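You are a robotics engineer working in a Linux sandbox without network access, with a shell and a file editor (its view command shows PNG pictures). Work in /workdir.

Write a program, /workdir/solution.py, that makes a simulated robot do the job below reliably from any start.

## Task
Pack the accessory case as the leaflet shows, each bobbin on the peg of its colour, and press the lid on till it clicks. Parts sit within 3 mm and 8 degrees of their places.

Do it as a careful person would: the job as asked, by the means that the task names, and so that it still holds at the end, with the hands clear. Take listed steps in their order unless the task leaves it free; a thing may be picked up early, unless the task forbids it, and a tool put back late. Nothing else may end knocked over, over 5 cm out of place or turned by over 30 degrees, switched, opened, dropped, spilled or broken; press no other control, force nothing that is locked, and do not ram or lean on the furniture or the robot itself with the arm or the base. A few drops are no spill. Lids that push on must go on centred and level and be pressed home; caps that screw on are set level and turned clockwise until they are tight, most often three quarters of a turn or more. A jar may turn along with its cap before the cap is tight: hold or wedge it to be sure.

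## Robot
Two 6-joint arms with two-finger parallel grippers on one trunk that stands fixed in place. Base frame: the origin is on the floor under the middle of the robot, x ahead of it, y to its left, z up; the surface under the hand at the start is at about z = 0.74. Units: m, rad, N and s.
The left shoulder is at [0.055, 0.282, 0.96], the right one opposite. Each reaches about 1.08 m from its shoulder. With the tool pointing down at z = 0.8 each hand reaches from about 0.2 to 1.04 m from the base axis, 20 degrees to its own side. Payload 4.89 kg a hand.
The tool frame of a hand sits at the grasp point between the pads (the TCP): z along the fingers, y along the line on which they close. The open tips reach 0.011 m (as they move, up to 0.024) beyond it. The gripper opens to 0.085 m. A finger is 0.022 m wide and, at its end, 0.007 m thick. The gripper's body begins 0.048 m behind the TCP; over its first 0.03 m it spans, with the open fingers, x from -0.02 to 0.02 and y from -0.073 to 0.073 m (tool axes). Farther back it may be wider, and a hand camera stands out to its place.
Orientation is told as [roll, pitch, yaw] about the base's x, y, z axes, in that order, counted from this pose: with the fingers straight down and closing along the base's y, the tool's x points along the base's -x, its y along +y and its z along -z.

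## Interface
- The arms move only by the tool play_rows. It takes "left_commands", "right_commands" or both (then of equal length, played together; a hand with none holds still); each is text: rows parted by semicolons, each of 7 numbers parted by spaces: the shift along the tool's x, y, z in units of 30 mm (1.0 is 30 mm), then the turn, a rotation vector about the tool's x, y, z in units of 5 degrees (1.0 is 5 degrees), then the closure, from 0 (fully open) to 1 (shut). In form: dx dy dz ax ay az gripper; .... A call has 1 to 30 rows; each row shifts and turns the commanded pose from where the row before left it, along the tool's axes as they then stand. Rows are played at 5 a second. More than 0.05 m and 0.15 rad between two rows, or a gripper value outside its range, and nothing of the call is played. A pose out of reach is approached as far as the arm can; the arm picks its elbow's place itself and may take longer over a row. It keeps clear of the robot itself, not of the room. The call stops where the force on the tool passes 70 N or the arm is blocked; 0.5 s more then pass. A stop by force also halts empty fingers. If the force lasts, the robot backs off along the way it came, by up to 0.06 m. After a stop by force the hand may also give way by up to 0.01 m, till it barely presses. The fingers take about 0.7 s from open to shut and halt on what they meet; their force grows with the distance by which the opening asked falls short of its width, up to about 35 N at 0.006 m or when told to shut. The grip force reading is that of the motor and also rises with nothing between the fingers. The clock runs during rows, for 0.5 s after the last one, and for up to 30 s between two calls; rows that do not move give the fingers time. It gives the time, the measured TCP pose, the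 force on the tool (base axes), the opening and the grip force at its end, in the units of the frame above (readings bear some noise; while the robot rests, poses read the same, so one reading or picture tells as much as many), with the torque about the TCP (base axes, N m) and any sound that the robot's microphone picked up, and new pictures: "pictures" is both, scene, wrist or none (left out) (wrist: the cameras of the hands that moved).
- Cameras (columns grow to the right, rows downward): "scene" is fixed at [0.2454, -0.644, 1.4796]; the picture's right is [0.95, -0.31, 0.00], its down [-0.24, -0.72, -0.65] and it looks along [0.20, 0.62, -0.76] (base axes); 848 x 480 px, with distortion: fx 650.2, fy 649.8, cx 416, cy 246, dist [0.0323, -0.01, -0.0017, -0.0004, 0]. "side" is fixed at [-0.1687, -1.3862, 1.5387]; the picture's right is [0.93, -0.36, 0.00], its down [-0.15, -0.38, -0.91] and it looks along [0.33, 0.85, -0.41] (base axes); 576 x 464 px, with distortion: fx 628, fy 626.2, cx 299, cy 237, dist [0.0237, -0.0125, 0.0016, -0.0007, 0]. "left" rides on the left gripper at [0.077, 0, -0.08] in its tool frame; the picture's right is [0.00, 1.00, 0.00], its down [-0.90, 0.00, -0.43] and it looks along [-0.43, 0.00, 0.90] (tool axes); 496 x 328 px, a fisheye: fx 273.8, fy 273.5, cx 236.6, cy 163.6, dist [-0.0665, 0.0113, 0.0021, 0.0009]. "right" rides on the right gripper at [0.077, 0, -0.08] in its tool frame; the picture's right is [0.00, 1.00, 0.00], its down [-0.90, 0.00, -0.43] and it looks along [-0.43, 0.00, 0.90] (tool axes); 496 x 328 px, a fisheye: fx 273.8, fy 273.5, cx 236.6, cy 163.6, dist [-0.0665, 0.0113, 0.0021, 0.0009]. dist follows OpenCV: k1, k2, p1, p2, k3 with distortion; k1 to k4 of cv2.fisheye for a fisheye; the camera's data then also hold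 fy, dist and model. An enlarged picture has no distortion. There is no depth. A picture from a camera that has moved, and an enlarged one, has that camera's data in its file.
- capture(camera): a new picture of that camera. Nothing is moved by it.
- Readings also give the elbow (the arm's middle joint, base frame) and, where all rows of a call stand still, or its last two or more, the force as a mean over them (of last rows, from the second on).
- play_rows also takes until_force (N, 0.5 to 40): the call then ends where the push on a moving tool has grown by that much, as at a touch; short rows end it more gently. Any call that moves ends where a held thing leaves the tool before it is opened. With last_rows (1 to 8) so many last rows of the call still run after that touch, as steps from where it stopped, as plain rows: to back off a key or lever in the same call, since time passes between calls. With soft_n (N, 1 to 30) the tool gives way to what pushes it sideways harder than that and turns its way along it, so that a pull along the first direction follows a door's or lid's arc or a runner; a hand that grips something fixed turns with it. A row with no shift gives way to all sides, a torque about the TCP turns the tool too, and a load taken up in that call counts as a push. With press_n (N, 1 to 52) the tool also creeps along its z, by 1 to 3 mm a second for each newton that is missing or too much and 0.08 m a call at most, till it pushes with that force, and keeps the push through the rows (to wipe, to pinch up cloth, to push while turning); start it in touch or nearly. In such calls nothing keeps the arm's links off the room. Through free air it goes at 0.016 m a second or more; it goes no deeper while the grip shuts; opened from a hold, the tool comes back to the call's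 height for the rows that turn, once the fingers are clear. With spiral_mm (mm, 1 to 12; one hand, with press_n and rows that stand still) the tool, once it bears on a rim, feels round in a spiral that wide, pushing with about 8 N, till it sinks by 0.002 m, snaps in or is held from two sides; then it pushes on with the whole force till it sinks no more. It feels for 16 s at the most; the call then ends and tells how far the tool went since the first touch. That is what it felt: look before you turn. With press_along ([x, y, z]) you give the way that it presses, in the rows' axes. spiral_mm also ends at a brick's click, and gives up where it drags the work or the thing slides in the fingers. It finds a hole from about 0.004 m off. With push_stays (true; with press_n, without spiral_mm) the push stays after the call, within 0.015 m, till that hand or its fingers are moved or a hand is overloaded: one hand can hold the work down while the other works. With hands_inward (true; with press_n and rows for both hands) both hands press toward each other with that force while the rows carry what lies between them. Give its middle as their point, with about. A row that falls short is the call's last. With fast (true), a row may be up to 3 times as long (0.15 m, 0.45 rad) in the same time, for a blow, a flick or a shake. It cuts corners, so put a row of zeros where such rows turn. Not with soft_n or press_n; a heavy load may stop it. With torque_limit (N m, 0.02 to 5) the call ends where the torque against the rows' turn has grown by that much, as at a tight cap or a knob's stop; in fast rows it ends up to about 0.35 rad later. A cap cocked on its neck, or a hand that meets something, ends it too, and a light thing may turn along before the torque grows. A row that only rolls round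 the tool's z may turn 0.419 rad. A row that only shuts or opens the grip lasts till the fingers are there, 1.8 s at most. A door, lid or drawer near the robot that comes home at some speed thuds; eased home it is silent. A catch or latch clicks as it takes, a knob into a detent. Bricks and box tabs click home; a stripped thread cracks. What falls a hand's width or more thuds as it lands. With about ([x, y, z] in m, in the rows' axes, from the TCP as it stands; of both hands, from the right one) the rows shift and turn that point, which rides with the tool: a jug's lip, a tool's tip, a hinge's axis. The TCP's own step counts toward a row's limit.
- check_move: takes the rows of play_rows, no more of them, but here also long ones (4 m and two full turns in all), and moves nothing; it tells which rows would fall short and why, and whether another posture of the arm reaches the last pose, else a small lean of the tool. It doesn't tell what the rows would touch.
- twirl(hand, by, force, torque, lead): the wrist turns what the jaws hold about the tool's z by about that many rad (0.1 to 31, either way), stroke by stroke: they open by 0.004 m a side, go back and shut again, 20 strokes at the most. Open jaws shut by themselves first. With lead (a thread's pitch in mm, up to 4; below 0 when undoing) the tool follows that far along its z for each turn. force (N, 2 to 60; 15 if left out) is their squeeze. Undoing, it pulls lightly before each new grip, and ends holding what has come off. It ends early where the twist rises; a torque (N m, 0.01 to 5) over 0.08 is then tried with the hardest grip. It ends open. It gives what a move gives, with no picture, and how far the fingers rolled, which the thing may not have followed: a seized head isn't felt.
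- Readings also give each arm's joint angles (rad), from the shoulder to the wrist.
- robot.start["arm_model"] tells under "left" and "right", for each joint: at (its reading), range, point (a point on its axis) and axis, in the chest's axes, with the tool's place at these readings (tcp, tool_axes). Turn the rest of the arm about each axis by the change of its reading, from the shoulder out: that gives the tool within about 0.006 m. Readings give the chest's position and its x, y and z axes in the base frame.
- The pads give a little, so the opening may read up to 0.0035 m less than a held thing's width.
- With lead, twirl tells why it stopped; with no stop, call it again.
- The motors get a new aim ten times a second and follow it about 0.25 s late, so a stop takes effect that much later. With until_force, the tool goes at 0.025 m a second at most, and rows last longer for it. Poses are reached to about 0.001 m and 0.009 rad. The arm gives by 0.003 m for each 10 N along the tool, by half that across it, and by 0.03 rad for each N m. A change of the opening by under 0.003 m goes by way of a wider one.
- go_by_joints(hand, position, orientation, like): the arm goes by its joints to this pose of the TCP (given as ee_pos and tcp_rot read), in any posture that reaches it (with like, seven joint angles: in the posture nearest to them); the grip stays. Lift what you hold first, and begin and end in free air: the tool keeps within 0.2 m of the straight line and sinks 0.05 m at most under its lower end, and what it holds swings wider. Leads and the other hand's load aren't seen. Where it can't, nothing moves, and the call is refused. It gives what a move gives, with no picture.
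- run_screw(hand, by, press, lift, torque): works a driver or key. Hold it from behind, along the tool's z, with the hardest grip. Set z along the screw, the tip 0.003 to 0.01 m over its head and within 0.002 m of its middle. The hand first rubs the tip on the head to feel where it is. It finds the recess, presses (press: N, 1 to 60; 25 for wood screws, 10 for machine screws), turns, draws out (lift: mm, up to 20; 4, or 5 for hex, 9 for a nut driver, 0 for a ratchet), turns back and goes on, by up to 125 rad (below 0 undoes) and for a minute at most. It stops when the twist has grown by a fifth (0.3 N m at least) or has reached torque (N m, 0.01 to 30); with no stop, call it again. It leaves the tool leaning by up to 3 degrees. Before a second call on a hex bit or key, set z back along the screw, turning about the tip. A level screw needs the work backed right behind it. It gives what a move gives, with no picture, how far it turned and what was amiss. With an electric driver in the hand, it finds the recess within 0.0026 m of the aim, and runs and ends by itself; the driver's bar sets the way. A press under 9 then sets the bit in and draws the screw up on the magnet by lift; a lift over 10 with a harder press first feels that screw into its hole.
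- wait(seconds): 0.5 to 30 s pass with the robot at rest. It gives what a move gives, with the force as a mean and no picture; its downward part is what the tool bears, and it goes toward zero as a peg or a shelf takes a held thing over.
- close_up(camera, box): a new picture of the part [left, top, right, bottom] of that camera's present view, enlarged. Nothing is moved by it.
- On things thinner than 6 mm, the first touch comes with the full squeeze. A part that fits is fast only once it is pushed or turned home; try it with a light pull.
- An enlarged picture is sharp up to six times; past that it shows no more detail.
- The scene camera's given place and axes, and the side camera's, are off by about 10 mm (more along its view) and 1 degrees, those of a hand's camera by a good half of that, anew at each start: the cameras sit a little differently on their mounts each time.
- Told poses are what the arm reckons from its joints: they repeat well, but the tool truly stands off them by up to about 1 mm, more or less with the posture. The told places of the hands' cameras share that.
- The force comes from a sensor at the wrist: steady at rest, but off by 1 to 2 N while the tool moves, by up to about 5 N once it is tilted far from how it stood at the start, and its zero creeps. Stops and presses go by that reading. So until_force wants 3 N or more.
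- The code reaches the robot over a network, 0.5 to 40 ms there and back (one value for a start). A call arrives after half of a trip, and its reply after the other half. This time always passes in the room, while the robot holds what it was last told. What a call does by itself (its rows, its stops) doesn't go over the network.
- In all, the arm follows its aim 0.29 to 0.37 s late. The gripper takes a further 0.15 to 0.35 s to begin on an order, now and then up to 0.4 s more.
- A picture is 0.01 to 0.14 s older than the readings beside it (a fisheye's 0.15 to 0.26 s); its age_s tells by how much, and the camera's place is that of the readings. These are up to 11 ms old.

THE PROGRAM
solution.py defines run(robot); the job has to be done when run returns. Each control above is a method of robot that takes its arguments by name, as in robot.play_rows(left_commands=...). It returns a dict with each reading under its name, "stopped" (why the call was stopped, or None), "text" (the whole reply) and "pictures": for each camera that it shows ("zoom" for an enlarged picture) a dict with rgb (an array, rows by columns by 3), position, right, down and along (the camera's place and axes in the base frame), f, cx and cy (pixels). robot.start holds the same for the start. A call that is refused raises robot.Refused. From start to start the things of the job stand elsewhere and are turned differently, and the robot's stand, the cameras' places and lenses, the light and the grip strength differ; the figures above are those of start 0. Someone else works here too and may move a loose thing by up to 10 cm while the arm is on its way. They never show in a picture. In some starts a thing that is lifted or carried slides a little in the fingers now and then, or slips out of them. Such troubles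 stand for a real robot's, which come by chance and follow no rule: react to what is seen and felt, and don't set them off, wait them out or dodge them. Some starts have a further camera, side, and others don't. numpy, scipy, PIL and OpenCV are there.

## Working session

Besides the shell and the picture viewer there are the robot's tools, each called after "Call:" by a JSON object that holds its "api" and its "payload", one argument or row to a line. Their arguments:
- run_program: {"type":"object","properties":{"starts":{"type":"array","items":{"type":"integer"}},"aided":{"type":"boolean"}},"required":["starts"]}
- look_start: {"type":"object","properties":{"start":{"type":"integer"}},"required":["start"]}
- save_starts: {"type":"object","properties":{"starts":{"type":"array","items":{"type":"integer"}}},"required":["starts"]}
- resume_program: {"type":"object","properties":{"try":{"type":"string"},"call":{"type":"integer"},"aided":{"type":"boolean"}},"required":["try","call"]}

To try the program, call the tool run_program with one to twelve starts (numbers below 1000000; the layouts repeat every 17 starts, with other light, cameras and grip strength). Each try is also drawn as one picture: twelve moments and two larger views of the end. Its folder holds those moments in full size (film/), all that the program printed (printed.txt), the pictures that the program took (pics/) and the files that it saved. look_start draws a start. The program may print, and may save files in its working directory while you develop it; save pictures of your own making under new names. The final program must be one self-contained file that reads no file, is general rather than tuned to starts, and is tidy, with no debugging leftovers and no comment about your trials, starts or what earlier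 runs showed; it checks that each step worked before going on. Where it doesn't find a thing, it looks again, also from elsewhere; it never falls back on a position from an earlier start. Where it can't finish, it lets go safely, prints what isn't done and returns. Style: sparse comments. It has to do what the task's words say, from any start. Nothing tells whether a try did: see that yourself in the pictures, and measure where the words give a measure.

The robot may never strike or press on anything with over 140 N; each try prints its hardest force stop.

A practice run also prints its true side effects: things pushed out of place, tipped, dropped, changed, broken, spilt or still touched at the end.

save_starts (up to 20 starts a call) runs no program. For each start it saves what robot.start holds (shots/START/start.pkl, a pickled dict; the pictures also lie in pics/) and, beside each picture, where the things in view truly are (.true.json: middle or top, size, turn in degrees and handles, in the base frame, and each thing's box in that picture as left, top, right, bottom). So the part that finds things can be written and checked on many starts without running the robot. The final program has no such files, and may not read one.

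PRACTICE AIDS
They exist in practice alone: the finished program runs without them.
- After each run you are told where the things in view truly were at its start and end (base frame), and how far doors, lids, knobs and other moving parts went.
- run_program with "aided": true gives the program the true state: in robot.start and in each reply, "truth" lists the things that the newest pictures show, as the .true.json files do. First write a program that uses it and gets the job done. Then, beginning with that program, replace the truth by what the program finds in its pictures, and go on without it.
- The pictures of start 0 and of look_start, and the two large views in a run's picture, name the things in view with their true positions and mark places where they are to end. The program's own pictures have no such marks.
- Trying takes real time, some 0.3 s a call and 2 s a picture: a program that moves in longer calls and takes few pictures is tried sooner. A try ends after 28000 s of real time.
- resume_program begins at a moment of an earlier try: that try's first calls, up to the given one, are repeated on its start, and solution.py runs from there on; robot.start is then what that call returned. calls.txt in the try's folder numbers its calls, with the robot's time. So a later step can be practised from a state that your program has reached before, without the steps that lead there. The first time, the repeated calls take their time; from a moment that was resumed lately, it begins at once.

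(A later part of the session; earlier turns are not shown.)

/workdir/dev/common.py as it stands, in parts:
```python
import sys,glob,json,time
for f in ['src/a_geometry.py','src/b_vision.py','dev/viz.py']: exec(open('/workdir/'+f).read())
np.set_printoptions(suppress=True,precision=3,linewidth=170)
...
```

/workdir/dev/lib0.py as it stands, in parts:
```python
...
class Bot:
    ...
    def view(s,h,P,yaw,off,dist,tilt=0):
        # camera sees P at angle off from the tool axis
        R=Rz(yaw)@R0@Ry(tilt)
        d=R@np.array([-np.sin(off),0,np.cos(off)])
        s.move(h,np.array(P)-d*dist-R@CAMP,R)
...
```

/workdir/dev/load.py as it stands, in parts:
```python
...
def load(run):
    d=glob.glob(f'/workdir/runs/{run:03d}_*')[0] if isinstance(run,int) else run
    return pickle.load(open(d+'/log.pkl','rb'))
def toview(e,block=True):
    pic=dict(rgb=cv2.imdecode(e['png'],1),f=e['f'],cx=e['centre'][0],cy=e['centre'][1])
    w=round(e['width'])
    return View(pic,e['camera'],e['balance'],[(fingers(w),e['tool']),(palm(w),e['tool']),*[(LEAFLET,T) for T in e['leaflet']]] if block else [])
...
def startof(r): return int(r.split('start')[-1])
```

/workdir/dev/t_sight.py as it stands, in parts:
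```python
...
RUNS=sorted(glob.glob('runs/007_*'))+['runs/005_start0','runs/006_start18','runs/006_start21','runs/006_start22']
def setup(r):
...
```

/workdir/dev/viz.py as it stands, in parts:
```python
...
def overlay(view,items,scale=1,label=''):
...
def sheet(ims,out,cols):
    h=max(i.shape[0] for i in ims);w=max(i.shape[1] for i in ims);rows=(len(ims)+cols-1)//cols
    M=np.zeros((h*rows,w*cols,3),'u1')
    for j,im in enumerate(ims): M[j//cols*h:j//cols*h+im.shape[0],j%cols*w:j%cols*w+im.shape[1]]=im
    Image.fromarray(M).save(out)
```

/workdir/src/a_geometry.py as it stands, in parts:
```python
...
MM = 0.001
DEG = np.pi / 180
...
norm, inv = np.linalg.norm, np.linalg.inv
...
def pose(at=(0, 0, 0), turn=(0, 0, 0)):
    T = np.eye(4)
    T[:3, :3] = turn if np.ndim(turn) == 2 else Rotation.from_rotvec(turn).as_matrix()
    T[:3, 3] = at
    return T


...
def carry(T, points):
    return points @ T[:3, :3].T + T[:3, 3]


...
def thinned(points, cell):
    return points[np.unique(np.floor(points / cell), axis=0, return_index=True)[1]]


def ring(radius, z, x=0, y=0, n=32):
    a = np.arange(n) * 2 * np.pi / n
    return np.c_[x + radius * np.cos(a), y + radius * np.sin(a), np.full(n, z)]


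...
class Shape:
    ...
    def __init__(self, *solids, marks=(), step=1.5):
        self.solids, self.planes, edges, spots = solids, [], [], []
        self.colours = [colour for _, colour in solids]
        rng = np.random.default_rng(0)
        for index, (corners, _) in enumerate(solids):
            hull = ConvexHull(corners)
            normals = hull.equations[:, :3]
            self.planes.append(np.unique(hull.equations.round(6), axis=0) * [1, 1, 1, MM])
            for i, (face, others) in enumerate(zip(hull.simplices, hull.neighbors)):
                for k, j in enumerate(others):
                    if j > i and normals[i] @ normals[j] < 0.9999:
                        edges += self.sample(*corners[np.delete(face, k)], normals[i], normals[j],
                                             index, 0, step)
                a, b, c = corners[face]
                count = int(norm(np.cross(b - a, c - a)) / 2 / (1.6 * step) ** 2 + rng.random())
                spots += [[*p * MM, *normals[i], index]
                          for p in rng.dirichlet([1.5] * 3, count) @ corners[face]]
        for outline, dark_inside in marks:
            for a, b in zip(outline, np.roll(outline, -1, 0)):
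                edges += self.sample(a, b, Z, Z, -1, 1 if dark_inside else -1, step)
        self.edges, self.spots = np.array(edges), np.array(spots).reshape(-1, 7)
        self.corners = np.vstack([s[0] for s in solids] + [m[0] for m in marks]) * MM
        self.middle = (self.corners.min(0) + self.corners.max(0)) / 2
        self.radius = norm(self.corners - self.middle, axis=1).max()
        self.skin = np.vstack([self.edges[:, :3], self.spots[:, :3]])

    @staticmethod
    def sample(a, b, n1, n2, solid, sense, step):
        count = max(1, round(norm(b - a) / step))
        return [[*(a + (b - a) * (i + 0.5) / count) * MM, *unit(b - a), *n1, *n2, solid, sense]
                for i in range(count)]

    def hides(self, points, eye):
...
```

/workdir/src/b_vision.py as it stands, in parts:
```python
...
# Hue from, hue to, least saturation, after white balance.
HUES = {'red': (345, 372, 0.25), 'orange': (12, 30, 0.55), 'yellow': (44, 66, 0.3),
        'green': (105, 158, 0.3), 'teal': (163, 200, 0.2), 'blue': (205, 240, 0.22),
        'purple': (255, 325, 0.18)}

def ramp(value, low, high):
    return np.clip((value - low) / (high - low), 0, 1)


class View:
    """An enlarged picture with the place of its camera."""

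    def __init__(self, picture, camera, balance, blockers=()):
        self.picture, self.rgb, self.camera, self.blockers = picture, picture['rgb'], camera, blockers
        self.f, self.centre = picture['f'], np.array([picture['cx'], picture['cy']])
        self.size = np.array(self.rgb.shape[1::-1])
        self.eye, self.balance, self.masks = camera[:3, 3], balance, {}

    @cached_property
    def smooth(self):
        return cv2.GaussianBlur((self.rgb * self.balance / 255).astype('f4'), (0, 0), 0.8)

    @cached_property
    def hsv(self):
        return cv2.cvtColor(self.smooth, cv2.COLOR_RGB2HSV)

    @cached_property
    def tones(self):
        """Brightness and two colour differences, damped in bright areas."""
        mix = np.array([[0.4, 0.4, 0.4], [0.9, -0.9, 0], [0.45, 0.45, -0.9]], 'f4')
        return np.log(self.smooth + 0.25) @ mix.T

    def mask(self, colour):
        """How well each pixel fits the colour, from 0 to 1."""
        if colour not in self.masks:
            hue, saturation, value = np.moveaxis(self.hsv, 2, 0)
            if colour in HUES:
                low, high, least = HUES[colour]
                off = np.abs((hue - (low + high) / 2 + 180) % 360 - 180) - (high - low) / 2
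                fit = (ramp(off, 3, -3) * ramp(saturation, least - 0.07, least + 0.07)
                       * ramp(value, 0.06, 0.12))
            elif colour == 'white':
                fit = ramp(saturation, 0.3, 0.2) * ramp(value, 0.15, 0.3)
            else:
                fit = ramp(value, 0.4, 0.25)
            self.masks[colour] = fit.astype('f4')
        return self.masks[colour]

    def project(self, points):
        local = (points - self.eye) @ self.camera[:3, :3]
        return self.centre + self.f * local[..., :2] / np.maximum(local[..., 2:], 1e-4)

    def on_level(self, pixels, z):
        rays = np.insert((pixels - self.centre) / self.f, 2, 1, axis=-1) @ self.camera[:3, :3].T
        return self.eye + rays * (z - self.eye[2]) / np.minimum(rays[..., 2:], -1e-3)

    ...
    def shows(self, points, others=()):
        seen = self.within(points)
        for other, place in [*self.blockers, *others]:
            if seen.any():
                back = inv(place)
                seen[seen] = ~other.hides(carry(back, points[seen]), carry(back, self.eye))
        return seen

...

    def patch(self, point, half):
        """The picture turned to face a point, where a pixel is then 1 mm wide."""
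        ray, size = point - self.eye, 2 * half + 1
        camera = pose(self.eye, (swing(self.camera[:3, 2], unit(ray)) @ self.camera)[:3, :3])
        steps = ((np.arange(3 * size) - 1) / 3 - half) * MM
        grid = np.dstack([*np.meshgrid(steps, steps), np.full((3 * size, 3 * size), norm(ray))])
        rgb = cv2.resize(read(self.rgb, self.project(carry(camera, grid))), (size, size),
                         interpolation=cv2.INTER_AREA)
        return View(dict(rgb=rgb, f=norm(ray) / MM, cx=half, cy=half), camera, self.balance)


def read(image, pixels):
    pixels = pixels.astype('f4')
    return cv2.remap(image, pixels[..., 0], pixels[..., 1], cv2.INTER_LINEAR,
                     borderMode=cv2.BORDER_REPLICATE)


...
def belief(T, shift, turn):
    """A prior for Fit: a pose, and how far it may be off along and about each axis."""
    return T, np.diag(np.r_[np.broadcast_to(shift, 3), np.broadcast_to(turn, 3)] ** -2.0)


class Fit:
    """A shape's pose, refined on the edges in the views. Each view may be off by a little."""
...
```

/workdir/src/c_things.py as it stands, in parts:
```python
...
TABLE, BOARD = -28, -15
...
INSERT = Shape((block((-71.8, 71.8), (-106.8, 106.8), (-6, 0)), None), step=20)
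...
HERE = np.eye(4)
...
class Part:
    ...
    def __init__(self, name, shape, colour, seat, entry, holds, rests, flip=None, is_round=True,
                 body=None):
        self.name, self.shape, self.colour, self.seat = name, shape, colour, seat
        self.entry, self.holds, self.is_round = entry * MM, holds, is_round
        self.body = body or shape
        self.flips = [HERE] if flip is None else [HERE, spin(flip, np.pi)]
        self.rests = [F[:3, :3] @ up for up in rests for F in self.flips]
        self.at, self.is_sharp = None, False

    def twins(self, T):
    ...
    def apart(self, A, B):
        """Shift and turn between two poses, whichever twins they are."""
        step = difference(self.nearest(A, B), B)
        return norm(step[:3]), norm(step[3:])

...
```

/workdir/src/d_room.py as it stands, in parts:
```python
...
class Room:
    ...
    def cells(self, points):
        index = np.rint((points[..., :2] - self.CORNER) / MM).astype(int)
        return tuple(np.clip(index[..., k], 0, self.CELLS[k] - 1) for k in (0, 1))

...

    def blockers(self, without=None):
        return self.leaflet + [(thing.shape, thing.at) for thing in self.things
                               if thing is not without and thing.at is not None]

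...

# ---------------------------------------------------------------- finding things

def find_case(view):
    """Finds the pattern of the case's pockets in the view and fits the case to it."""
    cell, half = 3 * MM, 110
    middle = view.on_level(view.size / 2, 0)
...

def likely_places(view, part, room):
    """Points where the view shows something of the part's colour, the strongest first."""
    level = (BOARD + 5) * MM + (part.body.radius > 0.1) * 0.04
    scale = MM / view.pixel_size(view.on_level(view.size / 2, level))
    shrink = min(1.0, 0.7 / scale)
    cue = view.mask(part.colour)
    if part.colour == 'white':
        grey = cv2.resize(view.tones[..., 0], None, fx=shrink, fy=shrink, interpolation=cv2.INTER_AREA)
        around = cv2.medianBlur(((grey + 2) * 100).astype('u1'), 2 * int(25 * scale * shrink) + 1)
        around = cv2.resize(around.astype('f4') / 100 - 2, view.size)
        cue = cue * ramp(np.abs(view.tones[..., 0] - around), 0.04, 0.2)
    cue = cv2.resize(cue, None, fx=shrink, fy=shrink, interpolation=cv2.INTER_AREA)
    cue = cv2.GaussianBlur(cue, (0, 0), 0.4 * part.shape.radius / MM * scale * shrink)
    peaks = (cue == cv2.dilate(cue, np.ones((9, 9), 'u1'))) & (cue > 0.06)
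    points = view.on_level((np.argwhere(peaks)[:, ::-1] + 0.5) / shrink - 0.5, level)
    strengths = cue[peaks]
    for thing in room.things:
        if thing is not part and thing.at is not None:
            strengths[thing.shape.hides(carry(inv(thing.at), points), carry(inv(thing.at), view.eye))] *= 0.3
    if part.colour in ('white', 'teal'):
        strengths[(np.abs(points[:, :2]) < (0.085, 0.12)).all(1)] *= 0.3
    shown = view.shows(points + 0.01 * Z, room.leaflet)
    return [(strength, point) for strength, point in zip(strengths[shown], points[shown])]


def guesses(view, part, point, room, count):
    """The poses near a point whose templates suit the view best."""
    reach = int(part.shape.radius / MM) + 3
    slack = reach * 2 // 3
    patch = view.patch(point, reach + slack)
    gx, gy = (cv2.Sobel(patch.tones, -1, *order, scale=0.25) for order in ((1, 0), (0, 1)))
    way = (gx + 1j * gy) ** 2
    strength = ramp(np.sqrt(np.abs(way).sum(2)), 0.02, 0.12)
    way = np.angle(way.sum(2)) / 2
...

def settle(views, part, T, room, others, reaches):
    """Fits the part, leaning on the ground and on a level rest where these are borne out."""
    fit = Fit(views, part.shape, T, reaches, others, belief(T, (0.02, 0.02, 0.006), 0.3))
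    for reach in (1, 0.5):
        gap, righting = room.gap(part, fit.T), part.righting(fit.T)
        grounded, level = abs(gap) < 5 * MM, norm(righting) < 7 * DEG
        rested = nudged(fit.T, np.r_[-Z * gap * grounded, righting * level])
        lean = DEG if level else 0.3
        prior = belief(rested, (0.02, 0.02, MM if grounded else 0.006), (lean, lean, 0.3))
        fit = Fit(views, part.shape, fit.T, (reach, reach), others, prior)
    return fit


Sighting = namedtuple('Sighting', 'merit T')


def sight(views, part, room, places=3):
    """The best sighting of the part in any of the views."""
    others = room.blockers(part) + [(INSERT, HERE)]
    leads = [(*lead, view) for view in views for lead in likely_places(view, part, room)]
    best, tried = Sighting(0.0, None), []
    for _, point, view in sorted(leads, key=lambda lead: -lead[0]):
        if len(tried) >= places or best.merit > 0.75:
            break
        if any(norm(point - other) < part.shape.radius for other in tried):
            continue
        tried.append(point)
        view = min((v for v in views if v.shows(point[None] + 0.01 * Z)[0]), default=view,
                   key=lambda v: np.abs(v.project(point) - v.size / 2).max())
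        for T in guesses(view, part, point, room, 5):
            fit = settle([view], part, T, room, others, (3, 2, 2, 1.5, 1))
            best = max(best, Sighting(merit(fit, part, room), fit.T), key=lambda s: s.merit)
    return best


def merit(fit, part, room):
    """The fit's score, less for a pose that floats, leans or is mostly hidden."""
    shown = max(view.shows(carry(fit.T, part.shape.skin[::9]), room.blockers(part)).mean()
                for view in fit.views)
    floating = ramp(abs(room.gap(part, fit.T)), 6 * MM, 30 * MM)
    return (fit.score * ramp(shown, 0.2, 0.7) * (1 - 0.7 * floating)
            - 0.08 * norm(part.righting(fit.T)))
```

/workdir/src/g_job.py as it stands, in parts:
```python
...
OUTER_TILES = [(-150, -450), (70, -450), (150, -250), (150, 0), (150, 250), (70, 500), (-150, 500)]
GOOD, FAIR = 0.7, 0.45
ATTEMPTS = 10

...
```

```bash
cd /workdir && cat dev/load.py dev/log.py dev/survey_only.py dev/t_sight.py dev/viz.py dev/t_col.py; ls runs/007_start17 runs/007_start17/*/ | head -60; cat shots/0/pics/*scene*.true.json | head -c 4000
```

```text
import sys,glob,json,time,pickle
for f in sorted(glob.glob('/workdir/src/*.py'))+['/workdir/dev/viz.py']: exec(compile(open(f).read(),f,'exec'))
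np.set_printoptions(suppress=True,precision=3,linewidth=170)
def load(run):
    d=glob.glob(f'/workdir/runs/{run:03d}_*')[0] if isinstance(run,int) else run
    return pickle.load(open(d+'/log.pkl','rb'))
def toview(e,block=True):
    pic=dict(rgb=cv2.imdecode(e['png'],1),f=e['f'],cx=e['centre'][0],cy=e['centre'][1])
    w=round(e['width'])
    return View(pic,e['camera'],e['balance'],[(fingers(w),e['tool']),(palm(w),e['tool']),*[(LEAFLET,T) for T in e['leaflet']]] if block else [])
def truth(start):
    out={}
    for f in glob.glob(f'/workdir/shots/{start%17}/pics/*.true.json'):
        for t in json.load(open(f))['things']:
            n=t['name']
            if 'bobbin' in n: n='bobbin %.2f'%t['centre'][1]
            out[n]=t
    return out
def startof(r): return int(r.split('start')[-1])
# ---- development logging
import pickle, time, traceback, sys
LOG = []
_picture = Arm.picture


def _logged_picture(self, box):
    view = _picture(self, box)
    f, names = sys._getframe(1), []
    while f and len(names) < 6:
        names.append(f.f_code.co_name)
        f = f.f_back
    LOG.append(dict(side=self.side, by=names, png=cv2.imencode('.png', view.rgb)[1], f=view.f, centre=view.centre,
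                    camera=view.camera, tool=self.tool, width=self.width, case=self.case, mount=self.mount,
                    balance=self.balance, t=self.reply['t'], leaflet=[T for _, T in self.room.leaflet],
                    things={p.name: p.at for p in self.room.things},
                    load=self.load and (self.load[0].name, self.load[1])))
    return view


Arm.picture = _logged_picture
np.set_printoptions(suppress=True, precision=2, linewidth=170)


def save_log(job):
    pickle.dump(dict(log=LOG, arms={a.side: (a.case, a.mount, a.balance) for a in job.arms},
                     leaflet=[T for _, T in job.room.leaflet], seats={p.name: p.seat for p in job.parts},
                     things={p.name: p.at for p in job.room.things}), open('log.pkl', 'wb'))
def run(robot):
    job = Job(robot)
    job.find = lambda part: None
    globals()['sight'] = lambda *a, **k: Sighting(0, None)
    try:
        job.survey()
        arm = job.arm
        print('t', arm.reply['t'], 'case', arm.case[:3, 3] * 1e3, rotvec(arm.case) * 1e3, 'mount', difference(arm.mount, MOUNT) * 1e3)
        L = arm.case @ job.room.leaflet[0][1]
        print('leaflet', carry(L, np.array([.095, 0, 0])) * 1e3, rotvec(L)[2] / DEG - 90)
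        for d in (0.24, 0.17):
            v = arm.look(np.zeros(3), 0.12, d, yaws=[0], leans=[0])
            f = Fit([v], CASE, HERE, (3, 2, 1, 1, .5), most=700, prior=belief(HERE, .01, .002))
            print(d, difference(f.T, HERE) * 1e3)
    except Exception:
        print(traceback.format_exc())
    save_log(job)
exec(open('/workdir/dev/load.py').read())
RUNS=sorted(glob.glob('runs/007_*'))+['runs/005_start0','runs/006_start18','runs/006_start21','runs/006_start22']
def setup(r):
    D=load(r);L=D['log'];case,mount,bal=D['arms']['left']
    room=Room();room.leaflet=[(LEAFLET,D['leaflet'][0])]
    parts=packing_list(dict(yellow=12,blue=48,red=84));room.things=[case_lid(),*parts]
    views=[toview(e) for e in L if 'look_at_tile' in e['by']]
    if '005' in r:
        views=[View(v.picture,raised(v.camera,0),v.balance,v.blockers) for v in views]
    tr=truth(startof(r));c=np.array(tr['accessory case']['centre'])+[0,0,.001]
    T={}
    for p in room.things:
        if 'bobbin' in p.name: t=dict(centre=c+np.array([-130,dict(yellow=100,red=40,blue=-20)[p.colour],-1])*MM,tilt=0,yaw=0)
        else: t=tr[p.name]
        T[p.name]=(np.array(t['centre'])-c,t['tilt'],t['yaw'])
    return room,views,T
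def judge(p,at,T):
    if at is None: return 999,999,999
    c=carry(at,p.body.middle);tilt=angle(at[:3,2],Z)/DEG
    if len(p.flips)>1 and p.flips[1][2,2]<0: tilt=min(tilt,180-tilt)
    dy=0 if p.is_round else (np.arctan2(at[1,0],at[0,0])/DEG-T[2]+90)%180-90
    return norm(c-T[0])*1e3,tilt-T[1],dy
def one(r):
    room,views,T=setup(r);out=[];ims=[];t=time.time();ms=[]
    for p in sorted(room.things,key=lambda part:(part.colour=='white',-part.body.radius)):
        s=sight(views,p,room)
        d,dt,dy=judge(p,s.T,T[p.name]);ms.append('%.2f'%s.merit)
        if s.merit>FAIR: p.at=s.T
        if s.merit<.55 or d>3.5 or abs(dt)>8 or abs(dy)>5:
            out.append('   %s merit %.2f d %.1f tilt %.0f (true %d) yaw %.0f'%(p.name,s.merit,d,dt,T[p.name][1],dy))
            pt=T[p.name][0]+Z*(.02 if 'lid' in p.name.split() else 0);v=min(views,key=lambda v:np.abs(v.project(pt)-v.size/2).max())
            im=np.pad(overlay(v,[(p.shape,s.T)] if s.T is not None else [],2),((200,200),(200,200),(0,0)));x,y=(v.project(pt)*2+200).astype(int)
            im=im[y-110:y+110,x-110:x+110].copy();cv2.putText(im,f'{startof(r)} {p.name}',(2,12),0,.45,(255,0,255),1);ims.append(im)
    return r+' %.1fs '%(time.time()-t)+' '.join(ms)+''.join('\n'+o for o in out),ims
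if __name__=='__main__':
    import multiprocessing as mp
    cv2.setNumThreads(1)
    runs=[r for r in RUNS if '005' not in r and(len(sys.argv)<2 or str(startof(r)) in sys.argv[1:])];ims=[]
    for txt,im in mp.Pool(2).imap(one,runs): print(txt);ims+=im
    if ims: sheet(ims[:48],'view/a.png',8)
import pickle,inspect
from PIL import Image,ImageDraw
def overlay(view,items,scale=1,label=''):
    im=cv2.resize(view.rgb,None,fx=scale,fy=scale,interpolation=cv2.INTER_CUBIC).copy()
    for k,(shape,T) in enumerate(items):
        e,o=visible_edges(view,shape,T,[],1500)
        if len(e)==0: continue
        for p,oo in zip(view.project(carry(T,e[:,:3])),o):
            cv2.circle(im,tuple(int(v) for v in ((p+.5)*scale-.5)*16),16,(0,255,0) if oo else (0,255,255),-1,cv2.LINE_AA,4)
    if label: cv2.putText(im,label,(3,14),0,.5,(255,0,255),1,cv2.LINE_AA)
    return im
def sheet(ims,out,cols):
    h=max(i.shape[0] for i in ims);w=max(i.shape[1] for i in ims);rows=(len(ims)+cols-1)//cols
    M=np.zeros((h*rows,w*cols,3),'u1')
    for j,im in enumerate(ims): M[j//cols*h:j//cols*h+im.shape[0],j%cols*w:j%cols*w+im.shape[1]]=im
    Image.fromarray(M).save(out)
__name__='x'
exec(open('/workdir/dev/t_sight.py').read())
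S={}
def add(k,v,pts):
    if len(pts): S.setdefault(k,[]).append(read(v.smooth,v.project(pts)[None])[0])
for r in RUNS:
    if '005' in r: continue
    room,views,T=setup(r)
    for p in room.things:
        c,tilt,yaw=T[p.name]
        if p.name=='needle tube': P=pose(c,X*np.pi/2)
        elif tilt: continue
        else: P=pose(c,Z*yaw*DEG)@pose(-p.body.middle)
        for v in views:
            if v.shows(carry(P,p.shape.corners)).mean()<.99: continue
            f=max((Fit([v],p.shape,P@F,(1.5,1,1),prior=belief(P@F,.002,(.01,.01,.02))) for F in(HERE,spin(Z,np.pi))),key=lambda f:f.score)
            sp=visible_spots(v,p.shape,f.T,[],200)
            for i,col in enumerate(p.shape.colours):
                if col: add((col,p.name.split()[-1]),v,carry(f.T,sp[sp[:,6]==i,:3]))
    for v in views:
        for k,pts in(('wood',block(np.arange(-180,100,8),np.arange(400,450,8),(TABLE,))),('wood',block(np.arange(-235,-200,8),np.arange(-100,300,8),(TABLE,))),('board',block(np.arange(-105,-85,4),np.arange(-100,100,8),(BOARD,)))):
            pts=pts*MM;add((k,''),v,pts[v.shows(pts)])
W=1440;im=np.full((620,W,3),255,'u1')
for k,l in sorted(S.items()):
    rgb=np.vstack(l);h=cv2.cvtColor(rgb[None].astype('f4'),cv2.COLOR_RGB2HSV)[0]
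    hh=(h[:,0]+30)%360-30
    med=np.array([np.median(cv2.cvtColor(a[None].astype('f4'),cv2.COLOR_RGB2HSV)[0],0) for a in l])
    mh=(med[:,0]+30)%360-30
    print('%-22s n%3d hue'%(' '.join(k),len(l)),np.percentile(hh,[5,50,95]).round(),'sat',np.percentile(h[:,1],[5,25,50,95]).round(2),'val',np.percentile(h[:,2],[5,50,95]).round(2),'| medians hue',mh.min().round(),mh.max().round(),'sat %.2f %.2f'%(med[:,1].min(),med[:,1].max()))
runs/007_start17:
calls.txt
film
film.png
log.pkl
pics
printed.txt
solution.py

runs/007_start17/film/:
00_0s.png
01_9s.png
02_16s.png
03_16s.png
04_21s.png
05_26s.png
06_34s.png
07_42s.png
08_49s.png
09_49s.png
10_57s.png
11_60s.png

runs/007_start17/pics/:
000_left.json
000_left.png
000_right.json
000_right.png
000_scene.json
000_scene.png
000_side.json
000_side.png
006_zoom.json
006_zoom.png
009_zoom.json
009_zoom.png
013_zoom.json
013_zoom.png
017_zoom.json
017_zoom.png
018_zoom.json
018_zoom.png
022_zoom.json
022_zoom.png
025_zoom.json
025_zoom.png
029_zoom.json
029_zoom.png
032_zoom.json
032_zoom.png
036_zoom.json
036_zoom.png
039_zoom.json
039_zoom.png
043_zoom.json
043_zoom.png
046_zoom.json
046_zoom.png
050_zoom.json
050_zoom.png
{"time_s": 0.0, "things": [{"name": "plastic bobbin", "centre": [0.34, 0.045, 0.767], "size": [0.02, 0.02, 0.012], "yaw": -90.0, "tilt": 0, "foot_top_z": [0.761, 0.773], "box": [322, 205, 337, 220]}, {"name": "plastic bobbin", "centre": [0.34, -0.015, 0.767], "size": [0.02, 0.02, 0.012], "yaw": -90.0, "tilt": 0, "foot_top_z": [0.761, 0.773], "box": [332, 232, 346, 248]}, {"name": "plastic bobbin", "centre": [0.34, 0.105, 0.767], "size": [0.02, 0.02, 0.012], "yaw": -90.0, "tilt": 0, "foot_top_z": [0.761, 0.773], "box": [314, 179, 328, 193]}, {"name": "spool stopper", "centre": [0.257, -0.079, 0.748], "size": [0.032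, 0.032, 0.017], "yaw": -125.0, "tilt": 0, "foot_top_z": [0.74, 0.757], "box": [283, 288, 306, 308]}, {"name": "copper thimble", "centre": [0.331, -0.099, 0.763], "size": [0.019, 0.019, 0.02], "yaw": -48.0, "tilt": 0, "foot_top_z": [0.753, 0.773], "box": [341, 279, 355, 296]}, {"name": "tape measure", "centre": [0.286, 0.292, 0.761], "size": [0.043, 0.043, 0.017], "yaw": 95.0, "tilt": 0, "foot_top_z": [0.753, 0.77], "box": [254, 113, 280, 136]}, {"name": "oil dropper", "centre": [0.566, 0.341, 0.776], "size": [0.02, 0.02, 0.072], "yaw": 41.0, "tilt": 0, "foot_top_z": [0.74, 0.812], "box": [404, 64, 416, 92]}, {"name": "needle tube", "centre": [0.53, 0.255, 0.765], "size": [0.016, 0.016, 0.058], "yaw": 150.0, "tilt": 90, "foot_top_z": [0.757, 0.773], "box": [397, 96, 415, 122]}, {"name": "buttonhole slide", "centre": [0.463, 0.362, 0.748], "size": [0.066, 0.02, 0.017], "yaw": 47.0, "tilt": 0, "foot_top_z": [0.74, 0.757], "box": [342, 79, 367, 104]}, {"name": "cleaning brush", "centre": [0.259, 0.199, 0.754], "size": [0.076, 0.012, 0.015], "yaw": -61.0, "tilt": 16, "foot_top_z": [0.74, 0.768], "box": [244, 153, 278, 176]}, {"name": "case lid", "centre": [0.365, -0.268, 0.775], "size": [0.22, 0.15, 0.048], "yaw": -15.0, "tilt": 6, "foot_top_z": [0.74, 0.81], "box": [316, 316, 506, 450]}, {"name": "accessory leaflet", "centre": [0.709, 0.04, 0.873], "size": [0.42, 0.193, 0.265], "yaw": -85.0, "tilt": 0, "foot_top_z": [0.74, 1.005], "box": [442, 55, 714, 285]}, {"name": "accessory case", "centre": [0.47, 0.005, 0.767], "size": [0.22, 0.15, 0.028], "yaw": -90.0, "tilt": 0, "foot_top_z": [0.753, 0.781], "box": [354, 158, 490, 280]}, {"name": "accessory board", "centre": [0.425, 0.005, 0.753], "size": [0.62, 0.3, 0.027], "yaw": -90.0, "tilt": 0, "foot_top_z": [0.74, 0.767], "box":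 [263, 92, 571, 438]}]}
```

View /workdir/start0/pics/000_scene.png

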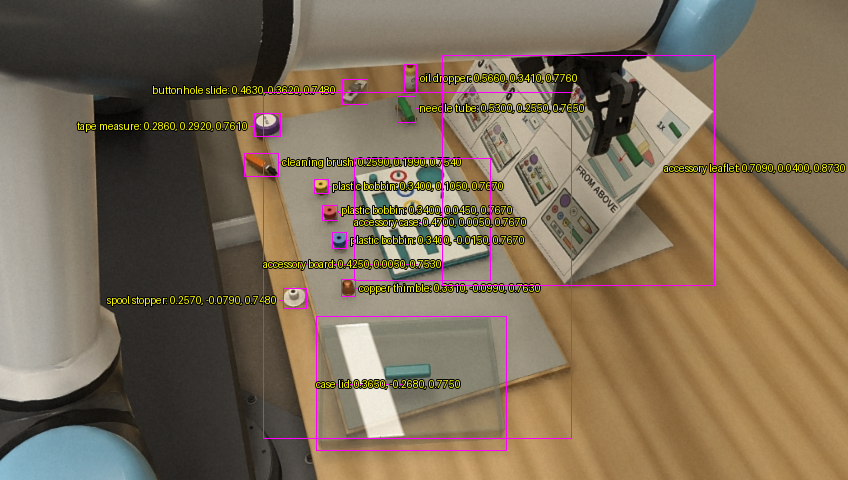

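```bash
cd /workdir && cat > dev/t_tiles.py <<'E'
exec(open('/workdir/dev/load.py').read())
r=sys.argv[1]
D=load(r);L=D['log']
ims=[]
for e in L:
    if len(sys.argv)>2 and sys.argv[2] not in e['by']: continue
    v=toview(e);print(e['by'][:4],v.rgb.shape,round(v.f),round(e['t']),v.eye*1e3)
    ims.append(cv2.resize(v.rgb,None,fx=.6,fy=.6,interpolation=cv2.INTER_AREA))
sheet(ims,'view/a.png',4)
E
python dev/t_tiles.py runs/007_start27 look_at_tile
```

```text
['zoom', 'look', 'look', 'look_at_tile'] (496, 496, 3) 415 31 [-227.15   -88.816  305.288]
['zoom', 'look', 'look', 'look_at_tile'] (496, 496, 3) 417 35 [ -7.534 -90.353 305.507]
['zoom', 'look', 'look', 'look_at_tile'] (496, 496, 3) 413 38 [ -6.38  120.511 304.815]
['zoom', 'look', 'look', 'look_at_tile'] (496, 496, 3) 413 42 [ -5.953 331.112 305.062]
['zoom', 'look', 'look', 'look_at_tile'] (496, 496, 3) 415 46 [-226.954  330.781  304.963]
['zoom', 'look', 'look', 'look_at_tile'] (496, 496, 3) 415 49 [-227.806  121.082  305.569]
['zoom', 'look', 'look', 'look_at_tile'] (496, 496, 3) 417 54 [-148.334 -269.632  305.656]
```

View /workdir/view/a.png

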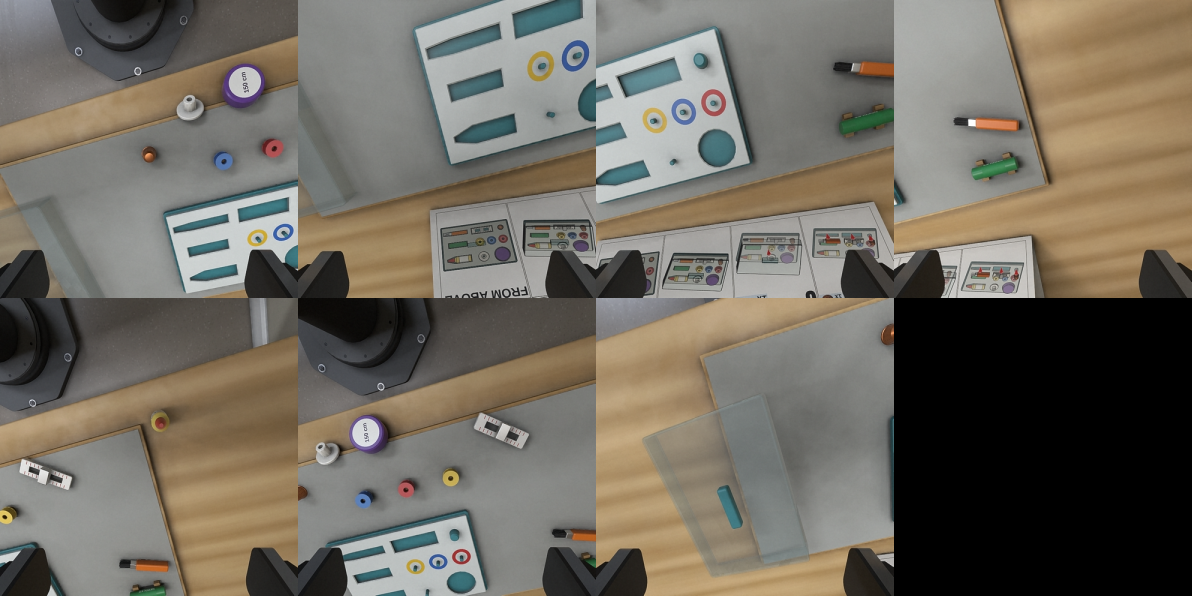

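```bash
cd /workdir && cp -r src /tmp/src_v1 && python - <<'E'
import re
p='src/b_vision.py';s=open(p).read()
s=s.replace("""HUES = {'red': (345, 372, 0.25), 'orange': (12, 30, 0.55), 'yellow': (44, 66, 0.3),
        'green': (105, 158, 0.3), 'teal': (163, 200, 0.2), 'blue': (205, 240, 0.22),
        'purple': (255, 325, 0.18)}""","""HUES = {'red': (345, 373, 0.22), 'orange': (14, 28, 0.36), 'wood': (27, 39, 0.2),
        'yellow': (38.5, 66, 0.28), 'green': (105, 158, 0.25), 'teal': (163, 200, 0.2),
        'blue': (205, 240, 0.22), 'purple': (248, 325, 0.18)}""")
s=s.replace("fit = (ramp(off, 3, -3)","fit = (ramp(off, 2, -2)")
s=s.replace('''    def patch(self, point, half):''','''    @cached_property
    def plan(self):
        """A grid on the level of the board, 2 mm a cell: its points, pixels and what is in view."""
        x, y = (np.indices((261, 261)) - 130) * 2 * MM
        points = self.on_level(self.size / 2, BOARD * MM) + np.dstack([x, y, 0 * x])
        return points, self.project(points), self.shows(points.reshape(-1, 3)).reshape(x.shape)

    def patch(self, point, half):''')
open(p,'w').write(s)

p='src/a_geometry.py';s=open(p).read()
s=s.replace("""        self.skin = np.vstack([self.edges[:, :3], self.spots[:, :3]])
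""","""        self.skin = np.vstack([self.edges[:, :3], self.spots[:, :3]])

    @cached_property
    def centroid(self):
        solids = [corners * MM for corners, _ in self.solids]
        return np.average([s.mean(0) for s in solids], 0, [ConvexHull(s).volume for s in solids])
""")
open(p,'w').write(s)

p='src/d_room.py';s=open(p).read()
s=s.replace('''    def blockers(self, without=None):''','''    def rested(self, part, T):
        """The pose in which the part would come to rest from T, without sliding."""
        centre, R = part.body.centroid, T[:3, :3]
        points, at = part.hull - centre, carry(T, centre)
        for size in np.array([5, 5, 5, 2.5, 2.5, 1.2, 0.6, 0.3]) * DEG:
            turns = Rotation.from_rotvec(np.vstack([np.zeros(3), ring(size, 0, n=12)])).as_matrix() @ R
            placed = points @ turns.transpose(0, 2, 1) + at
            lifts = (self.ground[self.cells(placed)] - placed[..., 2]).max(1)
            best = (lifts + 0.001 * size * (np.arange(13) > 0)).argmin()
            R, at = turns[best], at + Z * lifts[best]
        return pose(at - R @ centre, R)

    def blockers(self, without=None):''')
a=s.index('def likely_places');b=s.index('def guesses')
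s=s[:a]+'''def likely_places(view, part, room):
    """Points where the view shows something of the part's colour, each with its plainness."""
    points, pixels, shown = view.plan
    cue = read(view.mask(part.colour), pixels)
    if part.colour == 'white':
        paleness = read(view.smooth.min(2), pixels) + 0.02
        cue *= ramp(paleness / cv2.morphologyEx(paleness, cv2.MORPH_OPEN, np.ones((19, 19))), 1.05, 1.4)
    corners = cv2.cornerMinEigenVal(read(view.tones.sum(2), pixels), 11)
    support = np.maximum(read(view.mask('wood'), pixels), room.ground[room.cells(points)] > (TABLE + 1) * MM)
    cue = cv2.GaussianBlur(cue * shown, (0, 0), 0.17 * part.shape.radius / MM)
    cue *= (0.1 + ramp(np.sqrt(corners.clip(0)), 0.005, 0.03)) * (0.1 + ramp(cv2.blur(support, (41, 41)), 0.1, 0.4))
    peaks = (cue == cv2.dilate(cue, np.ones((7, 7)))) & (cue > 0.03)
    points, strengths = view.on_level(pixels[peaks], BOARD * MM + part.height), cue[peaks]
    for shape, place in [(INSERT, HERE), *room.blockers(part)]:
        behind = carry(inv(place), points + 0.1 * (points - view.eye))
        strengths[shape.hides(behind, carry(inv(place), view.eye))] *= 0.25
    return list(zip(strengths, points))


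'''+s[b:]
a=s.index('def settle')
s=s[:a]+'''Sighting = namedtuple('Sighting', 'merit T')


def best_of(sightings):
    return max(sightings, key=lambda sighting: sighting.merit, default=Sighting(0.0, None))


def judge(fit, part, room):
    """The fit's score, less for a pose that is mostly hidden or wouldn't stay as it is."""
    shown = max(view.shows(carry(fit.T, part.shape.skin[::9]), fit.others).mean() for view in fit.views)
    shift, turn = part.apart(room.rested(part, fit.T), fit.T)
    doubt = 0.15 * ramp(turn, 2 * DEG, 15 * DEG) + 0.15 * ramp(shift, MM, 8 * MM) + 0.4 * ramp(shift, 0.01, 0.04)
    return Sighting(fit.score * ramp(shown, 0.2, 0.7) * (1 - doubt), fit.T)


def settle(views, part, T, room):
    """Fits the part near T, both freely and held to a rest on the ground."""
    others, eye = room.blockers(part) + [(INSERT, HERE)], views[0].eye
    T = Fit(views[:1], part.shape, T, (3, 2, 2), others, belief(T, (0.02, 0.02, 0.006), 0.3)).T
    free = Fit(views, part.shape, T, (3, 2, 1, 1, 0.5), others, belief(T, 0.02, 0.3))
    for reaches in ((2, 2), (1, 1, 0.5)):
        rest = room.rested(part, T)
        rest[:3, 3] = eye + (T[:3, 3] - eye) * (rest[2, 3] - eye[2]) / (T[2, 3] - eye[2])
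        held = Fit(views, part.shape, rest, reaches, others, belief(rest, (0.02, 0.02, MM), (DEG, DEG, 0.3)))
        T = held.T
    return best_of(judge(fit, part, room) for fit in (held, free))


def sight(views, part, room, places=6):
    """The best sighting of the part in any of the views."""
    leads = [lead for view in views for lead in likely_places(view, part, room)]
    best, tried = best_of([]), []
    for strength, point in sorted(leads, key=lambda lead: -lead[0]):
        if len(tried) >= places or best.merit > GOOD:
            break
        if all(norm(point - other) > part.shape.radius for other in tried):
            tried.append(point)
            near = [view for view in views if view.shows(point[None] + 0.01 * Z)[0]]
            near.sort(key=lambda view: np.abs(view.project(point) / view.size - 0.5).max())
            for T in guesses(near[0], part, point, room, 5) if near else ():
                best = best_of([best, settle(near[:3], part, T, room)])
    return best
'''
s=s.replace("# ---------------------------------------------------------------- finding things\n","# ---------------------------------------------------------------- finding things\n\nGOOD, FAIR = 0.7, 0.45\n\n")
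open(p,'w').write(s)

p='src/g_job.py';s=open(p).read()
s=s.replace("GOOD, FAIR = 0.7, 0.45\n","")
open(p,'w').write(s)

p='src/c_things.py';s=open(p).read()
s=s.replace("""        self.at, self.is_sharp = None, False
""","""        self.hull = thinned(self.body.skin, max(1.5 * MM, self.body.radius / 40))
        self.height = max(5 * MM, -self.body.corners[:, 2].min() * (body is not None))
        self.at, self.is_sharp = None, False
""")
open(p,'w').write(s)
E
sed -i 's/def judge(p,at,T)/def jdg(p,at,T)/; s/=judge(p,s.T/=jdg(p,s.T/' dev/t_sight.py
time OMP_NUM_THREADS=1 python dev/t_sight.py
```

```text
runs/007_start17 13.5s 0.93 0.68 0.74 0.68 0.75 0.72 0.72 0.87 0.70 0.73 0.48
   copper thimble merit 0.72 d 3.4 tilt 173 (true 0) yaw 0
   spool stopper merit 0.48 d 329.5 tilt 104 (true 0) yaw 0
runs/007_start19 17.1s 0.95 0.71 0.70 0.64 0.79 0.59 0.73 0.85 0.83 0.55 0.31
   cleaning brush merit 0.71 d 1.1 tilt 19 (true 0) yaw -0
   buttonhole slide merit 0.55 d 274.9 tilt 109 (true 0) yaw 67
   spool stopper merit 0.31 d 356.6 tilt 93 (true 0) yaw 0
runs/007_start20 11.7s 0.94 0.88 0.75 0.69 0.76 0.82 0.91 0.88 0.81 0.53 0.37
   buttonhole slide merit 0.53 d 56.9 tilt 90 (true 0) yaw 89
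   spool stopper merit 0.37 d 324.7 tilt 77 (true 0) yaw 0
runs/007_start23 13.5s 0.96 0.76 0.80 0.67 0.80 0.79 0.77 0.87 0.85 0.58 0.42
   buttonhole slide merit 0.58 d 331.9 tilt 83 (true 20) yaw 31
   spool stopper merit 0.42 d 165.3 tilt 77 (true 0) yaw 0
runs/007_start24 10.5s 0.96 0.87 0.81 0.67 0.84 0.73 0.81 0.85 0.88 0.72 0.48
   spool stopper merit 0.48 d 312.1 tilt 103 (true 0) yaw 0
runs/007_start25 13.1s 0.96 0.84 0.77 0.63 0.78 0.86 0.75 0.87 0.87 0.43 0.45
   copper thimble merit 0.86 d 4.1 tilt 150 (true 0) yaw 0
   buttonhole slide merit 0.43 d 395.9 tilt 67 (true 23) yaw 65
   spool stopper merit 0.45 d 286.9 tilt 103 (true 0) yaw 0
runs/007_start26 14.0s 0.93 0.82 0.62 0.58 0.77 0.83 0.72 0.83 0.81 0.72 0.40
   spool stopper merit 0.40 d 292.0 tilt 76 (true 0) yaw 0
runs/007_start27 11.2s 0.98 0.82 0.80 0.68 0.84 0.80 0.82 0.86 0.89 0.76 0.38
   copper thimble merit 0.80 d 3.2 tilt 180 (true 0) yaw 0
   spool stopper merit 0.38 d 214.7 tilt 39 (true 50) yaw 0
runs/007_start28 14.0s 0.99 0.83 0.44 0.68 0.77 0.84 0.81 0.88 0.87 0.42 0.43
   oil dropper merit 0.44 d 143.8 tilt 160 (true 0) yaw 0
   buttonhole slide merit 0.42 d 176.4 tilt 90 (true 0) yaw -68
   spool stopper merit 0.43 d 288.2 tilt 103 (true 0) yaw 0
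runs/007_start29 12.9s 0.97 0.64 0.73 0.62 0.68 0.89 0.88 0.85 0.82 0.47 0.73
   buttonhole slide merit 0.47 d 256.6 tilt 159 (true 0) yaw 61
   spool stopper merit 0.73 d 1.3 tilt 180 (true 0) yaw 0
runs/007_start32 14.4s 0.98 0.69 0.72 0.64 0.80 0.86 0.76 0.85 0.86 0.47 0.38
   buttonhole slide merit 0.47 d 194.6 tilt 106 (true 0) yaw 89
   spool stopper merit 0.38 d 0.6 tilt -2 (true 49) yaw 0
runs/007_start33 14.0s 0.98 0.80 0.79 0.63 0.69 0.63 0.77 0.85 0.85 0.47 0.74
   buttonhole slide merit 0.47 d 317.7 tilt 88 (true 17) yaw -10
runs/006_start18 13.0s 0.96 0.80 0.74 0.66 0.71 0.81 0.77 0.86 0.85 0.71 0.43
   spool stopper merit 0.43 d 79.6 tilt 103 (true 0) yaw 0
runs/006_start21 15.2s 0.98 0.74 0.70 0.64 0.71 0.82 0.75 0.85 0.85 0.42 0.44
   buttonhole slide merit 0.42 d 147.9 tilt 74 (true 16) yaw -83
   spool stopper merit 0.44 d 202.2 tilt 77 (true 0) yaw 0
runs/006_start22 10.1s 0.99 0.82 0.72 0.67 0.79 0.88 0.77 0.86 0.88 0.81 0.72
real	1m45.663s
user	3m23.507s
sys	0m0.709s
```

```bash
cd /workdir && cat > dev/t_white.py <<'E'
__name__='x'
exec(open('/workdir/dev/t_sight.py').read())
ims=[]
for r in RUNS:
    if '005' in r: continue
    room,views,T=setup(r);line=r[-7:]
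    for p in room.things:
        if p.name not in sys.argv[1:]: continue
        c=T[p.name][0]
        leads=sorted([l for v in views for l in likely_places(v,p,room)],key=lambda l:-l[0])
        tried=[];rank=None
        for s,pt in leads:
            if all(norm(pt-o)>p.shape.radius for _,o in tried):
                tried.append((s,pt))
                if norm((pt-c)[:2])<p.shape.radius and rank is None: rank=len(tried)
        v=min(views,key=lambda v:np.abs(v.project(c)-v.size/2).max())
        b=best_of(settle([v],p,G,room) for G in guesses(v,p,c,room,5))
        line+=' | %s rank %s str %.2f top %s merit %.2f %s'%(p.name[:5],rank,tried[rank-1][0] if rank else 0,np.array([t[0] for t in tried[:3]]).round(2),b.merit,np.round(jdg(p,b.T,T[p.name])))
        im=np.pad(overlay(v,[(p.shape,b.T)],2),((200,200),(200,200),(0,0)));x,y=(v.project(c)*2+200).astype(int)
        im=im[y-90:y+90,x-90:x+90].copy();cv2.putText(im,f'{startof(r)}',(2,12),0,.45,(255,0,255),1);ims.append(im)
    print(line)
sheet(ims,'view/a.png',8)
E
OMP_NUM_THREADS=1 python dev/t_white.py 'spool stopper' 'buttonhole slide'
```

```text
start17 | spool rank 9 str 1.09 top [1.2  1.2  1.19] merit 0.78 [ 10. 179.   0.] | butto rank 7 str 0.55 top [1.03 0.98 0.87] merit 0.78 [ 0.  0. -0.]
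start19 | spool rank 11 str 1.09 top [1.2  1.2  1.19] merit 0.69 [1. 1. 0.] | butto rank 11 str 0.68 top [1.02 0.97 0.96] merit 0.85 [1. 0. 0.]
start20 | spool rank 10 str 1.11 top [1.2  1.19 1.17] merit 0.81 [1. 1. 0.] | butto rank 13 str 0.52 top [0.98 0.98 0.93] merit 0.82 [ 1.  0. -0.]
start23 | spool rank 11 str 1.09 top [1.2  1.19 1.19] merit 0.66 [  2. 125.   0.] | butto rank 10 str 0.62 top [1.03 0.99 0.98] merit 0.72 [ 0. -1. -0.]
start24 | spool rank 15 str 1.07 top [1.2  1.19 1.19] merit 0.79 [2. 2. 0.] | butto rank 5 str 0.86 top [0.99 0.97 0.89] merit 0.76 [0. 0. 0.]
start25 | spool rank 13 str 1.10 top [1.2  1.19 1.19] merit 0.82 [2. 2. 0.] | butto rank 12 str 0.68 top [1.08 0.98 0.97] merit 0.82 [ 0. -1.  0.]
start26 | spool rank 8 str 1.14 top [1.2  1.19 1.19] merit 0.75 [4. 2. 0.] | butto rank 7 str 0.73 top [1.06 0.99 0.97] merit 0.70 [ 2.  9. -0.]
start27 | spool rank 8 str 1.12 top [1.2  1.19 1.19] merit 0.53 [ 1. 88.  0.] | butto rank 4 str 0.89 top [1.01 0.97 0.93] merit 0.82 [ 0.  0. -0.]
start28 | spool rank 17 str 1.09 top [1.19 1.19 1.17] merit 0.82 [1. 0. 0.] | butto rank 7 str 0.84 top [0.96 0.96 0.9 ] merit 0.81 [1. 0. 0.]
start29 | spool rank 6 str 1.11 top [1.2  1.17 1.16] merit 0.78 [  8. 180.   0.] | butto rank 9 str 0.66 top [0.95 0.93 0.88] merit 0.80 [ 3.  2. -0.]
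start32 | spool rank 5 str 1.14 top [1.19 1.18 1.17] merit 0.50 [ 1. 82.  0.] | butto rank 10 str 0.56 top [0.98 0.97 0.83] merit 0.68 [0. 0. 0.]
start33 | spool rank 5 str 1.11 top [1.19 1.19 1.16] merit 0.74 [1. 2. 0.] | butto rank 9 str 0.61 top [0.95 0.95 0.86] merit 0.80 [ 1.  1. -0.]
start18 | spool rank 9 str 1.03 top [1.19 1.18 1.17] merit 0.79 [0. 1. 0.] | butto rank 7 str 0.75 top [0.95 0.94 0.82] merit 0.76 [0. 0. 1.]
start21 | spool rank 16 str 0.91 top [1.2  1.19 1.19] merit 0.59 [ 13. 178.   0.] | butto rank 12 str 0.59 top [0.99 0.98 0.94] merit 0.63 [ 1. -0. -1.]
start22 | spool rank 6 str 1.08 top [1.19 1.19 1.15] merit 0.82 [3. 1. 0.] | butto rank 3 str 0.87 top [0.96 0.96 0.87] merit 0.81 [ 1.  0. -0.]
```

View /workdir/view/a.png

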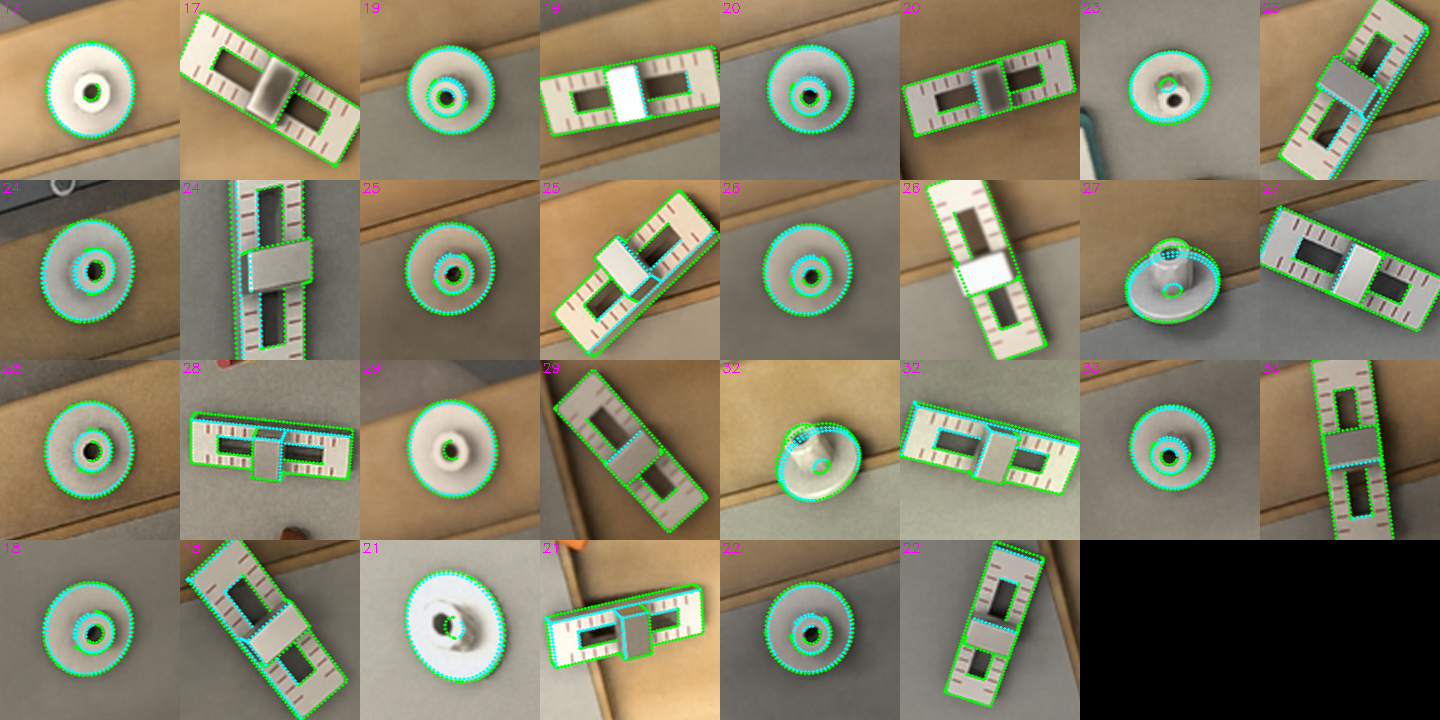

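```bash
cd /workdir && cat > dev/t_lead.py <<'E'
__name__='x'
exec(open('/workdir/dev/t_sight.py').read())
ims=[]
r=[r for r in RUNS if str(startof(r))==sys.argv[1]][0]
room,views,T=setup(r)
p=[p for p in room.things if p.name==sys.argv[2]][0]
for v in views:
    im=v.rgb.copy()
    for s,pt in likely_places(v,p,room):
        if s>.15:
            x,y=v.project(pt).astype(int);cv2.circle(im,(x,y),4,(255,0,255),-1);cv2.putText(im,'%.2f'%s,(x+5,y),0,.6,(255,0,255),2)
    ims.append(cv2.resize(im,None,fx=.6,fy=.6,interpolation=cv2.INTER_AREA))
sheet(ims,'view/a.png',4)
E
OMP_NUM_THREADS=1 python dev/t_lead.py 28 'spool stopper'
```

```text
(no output)
```

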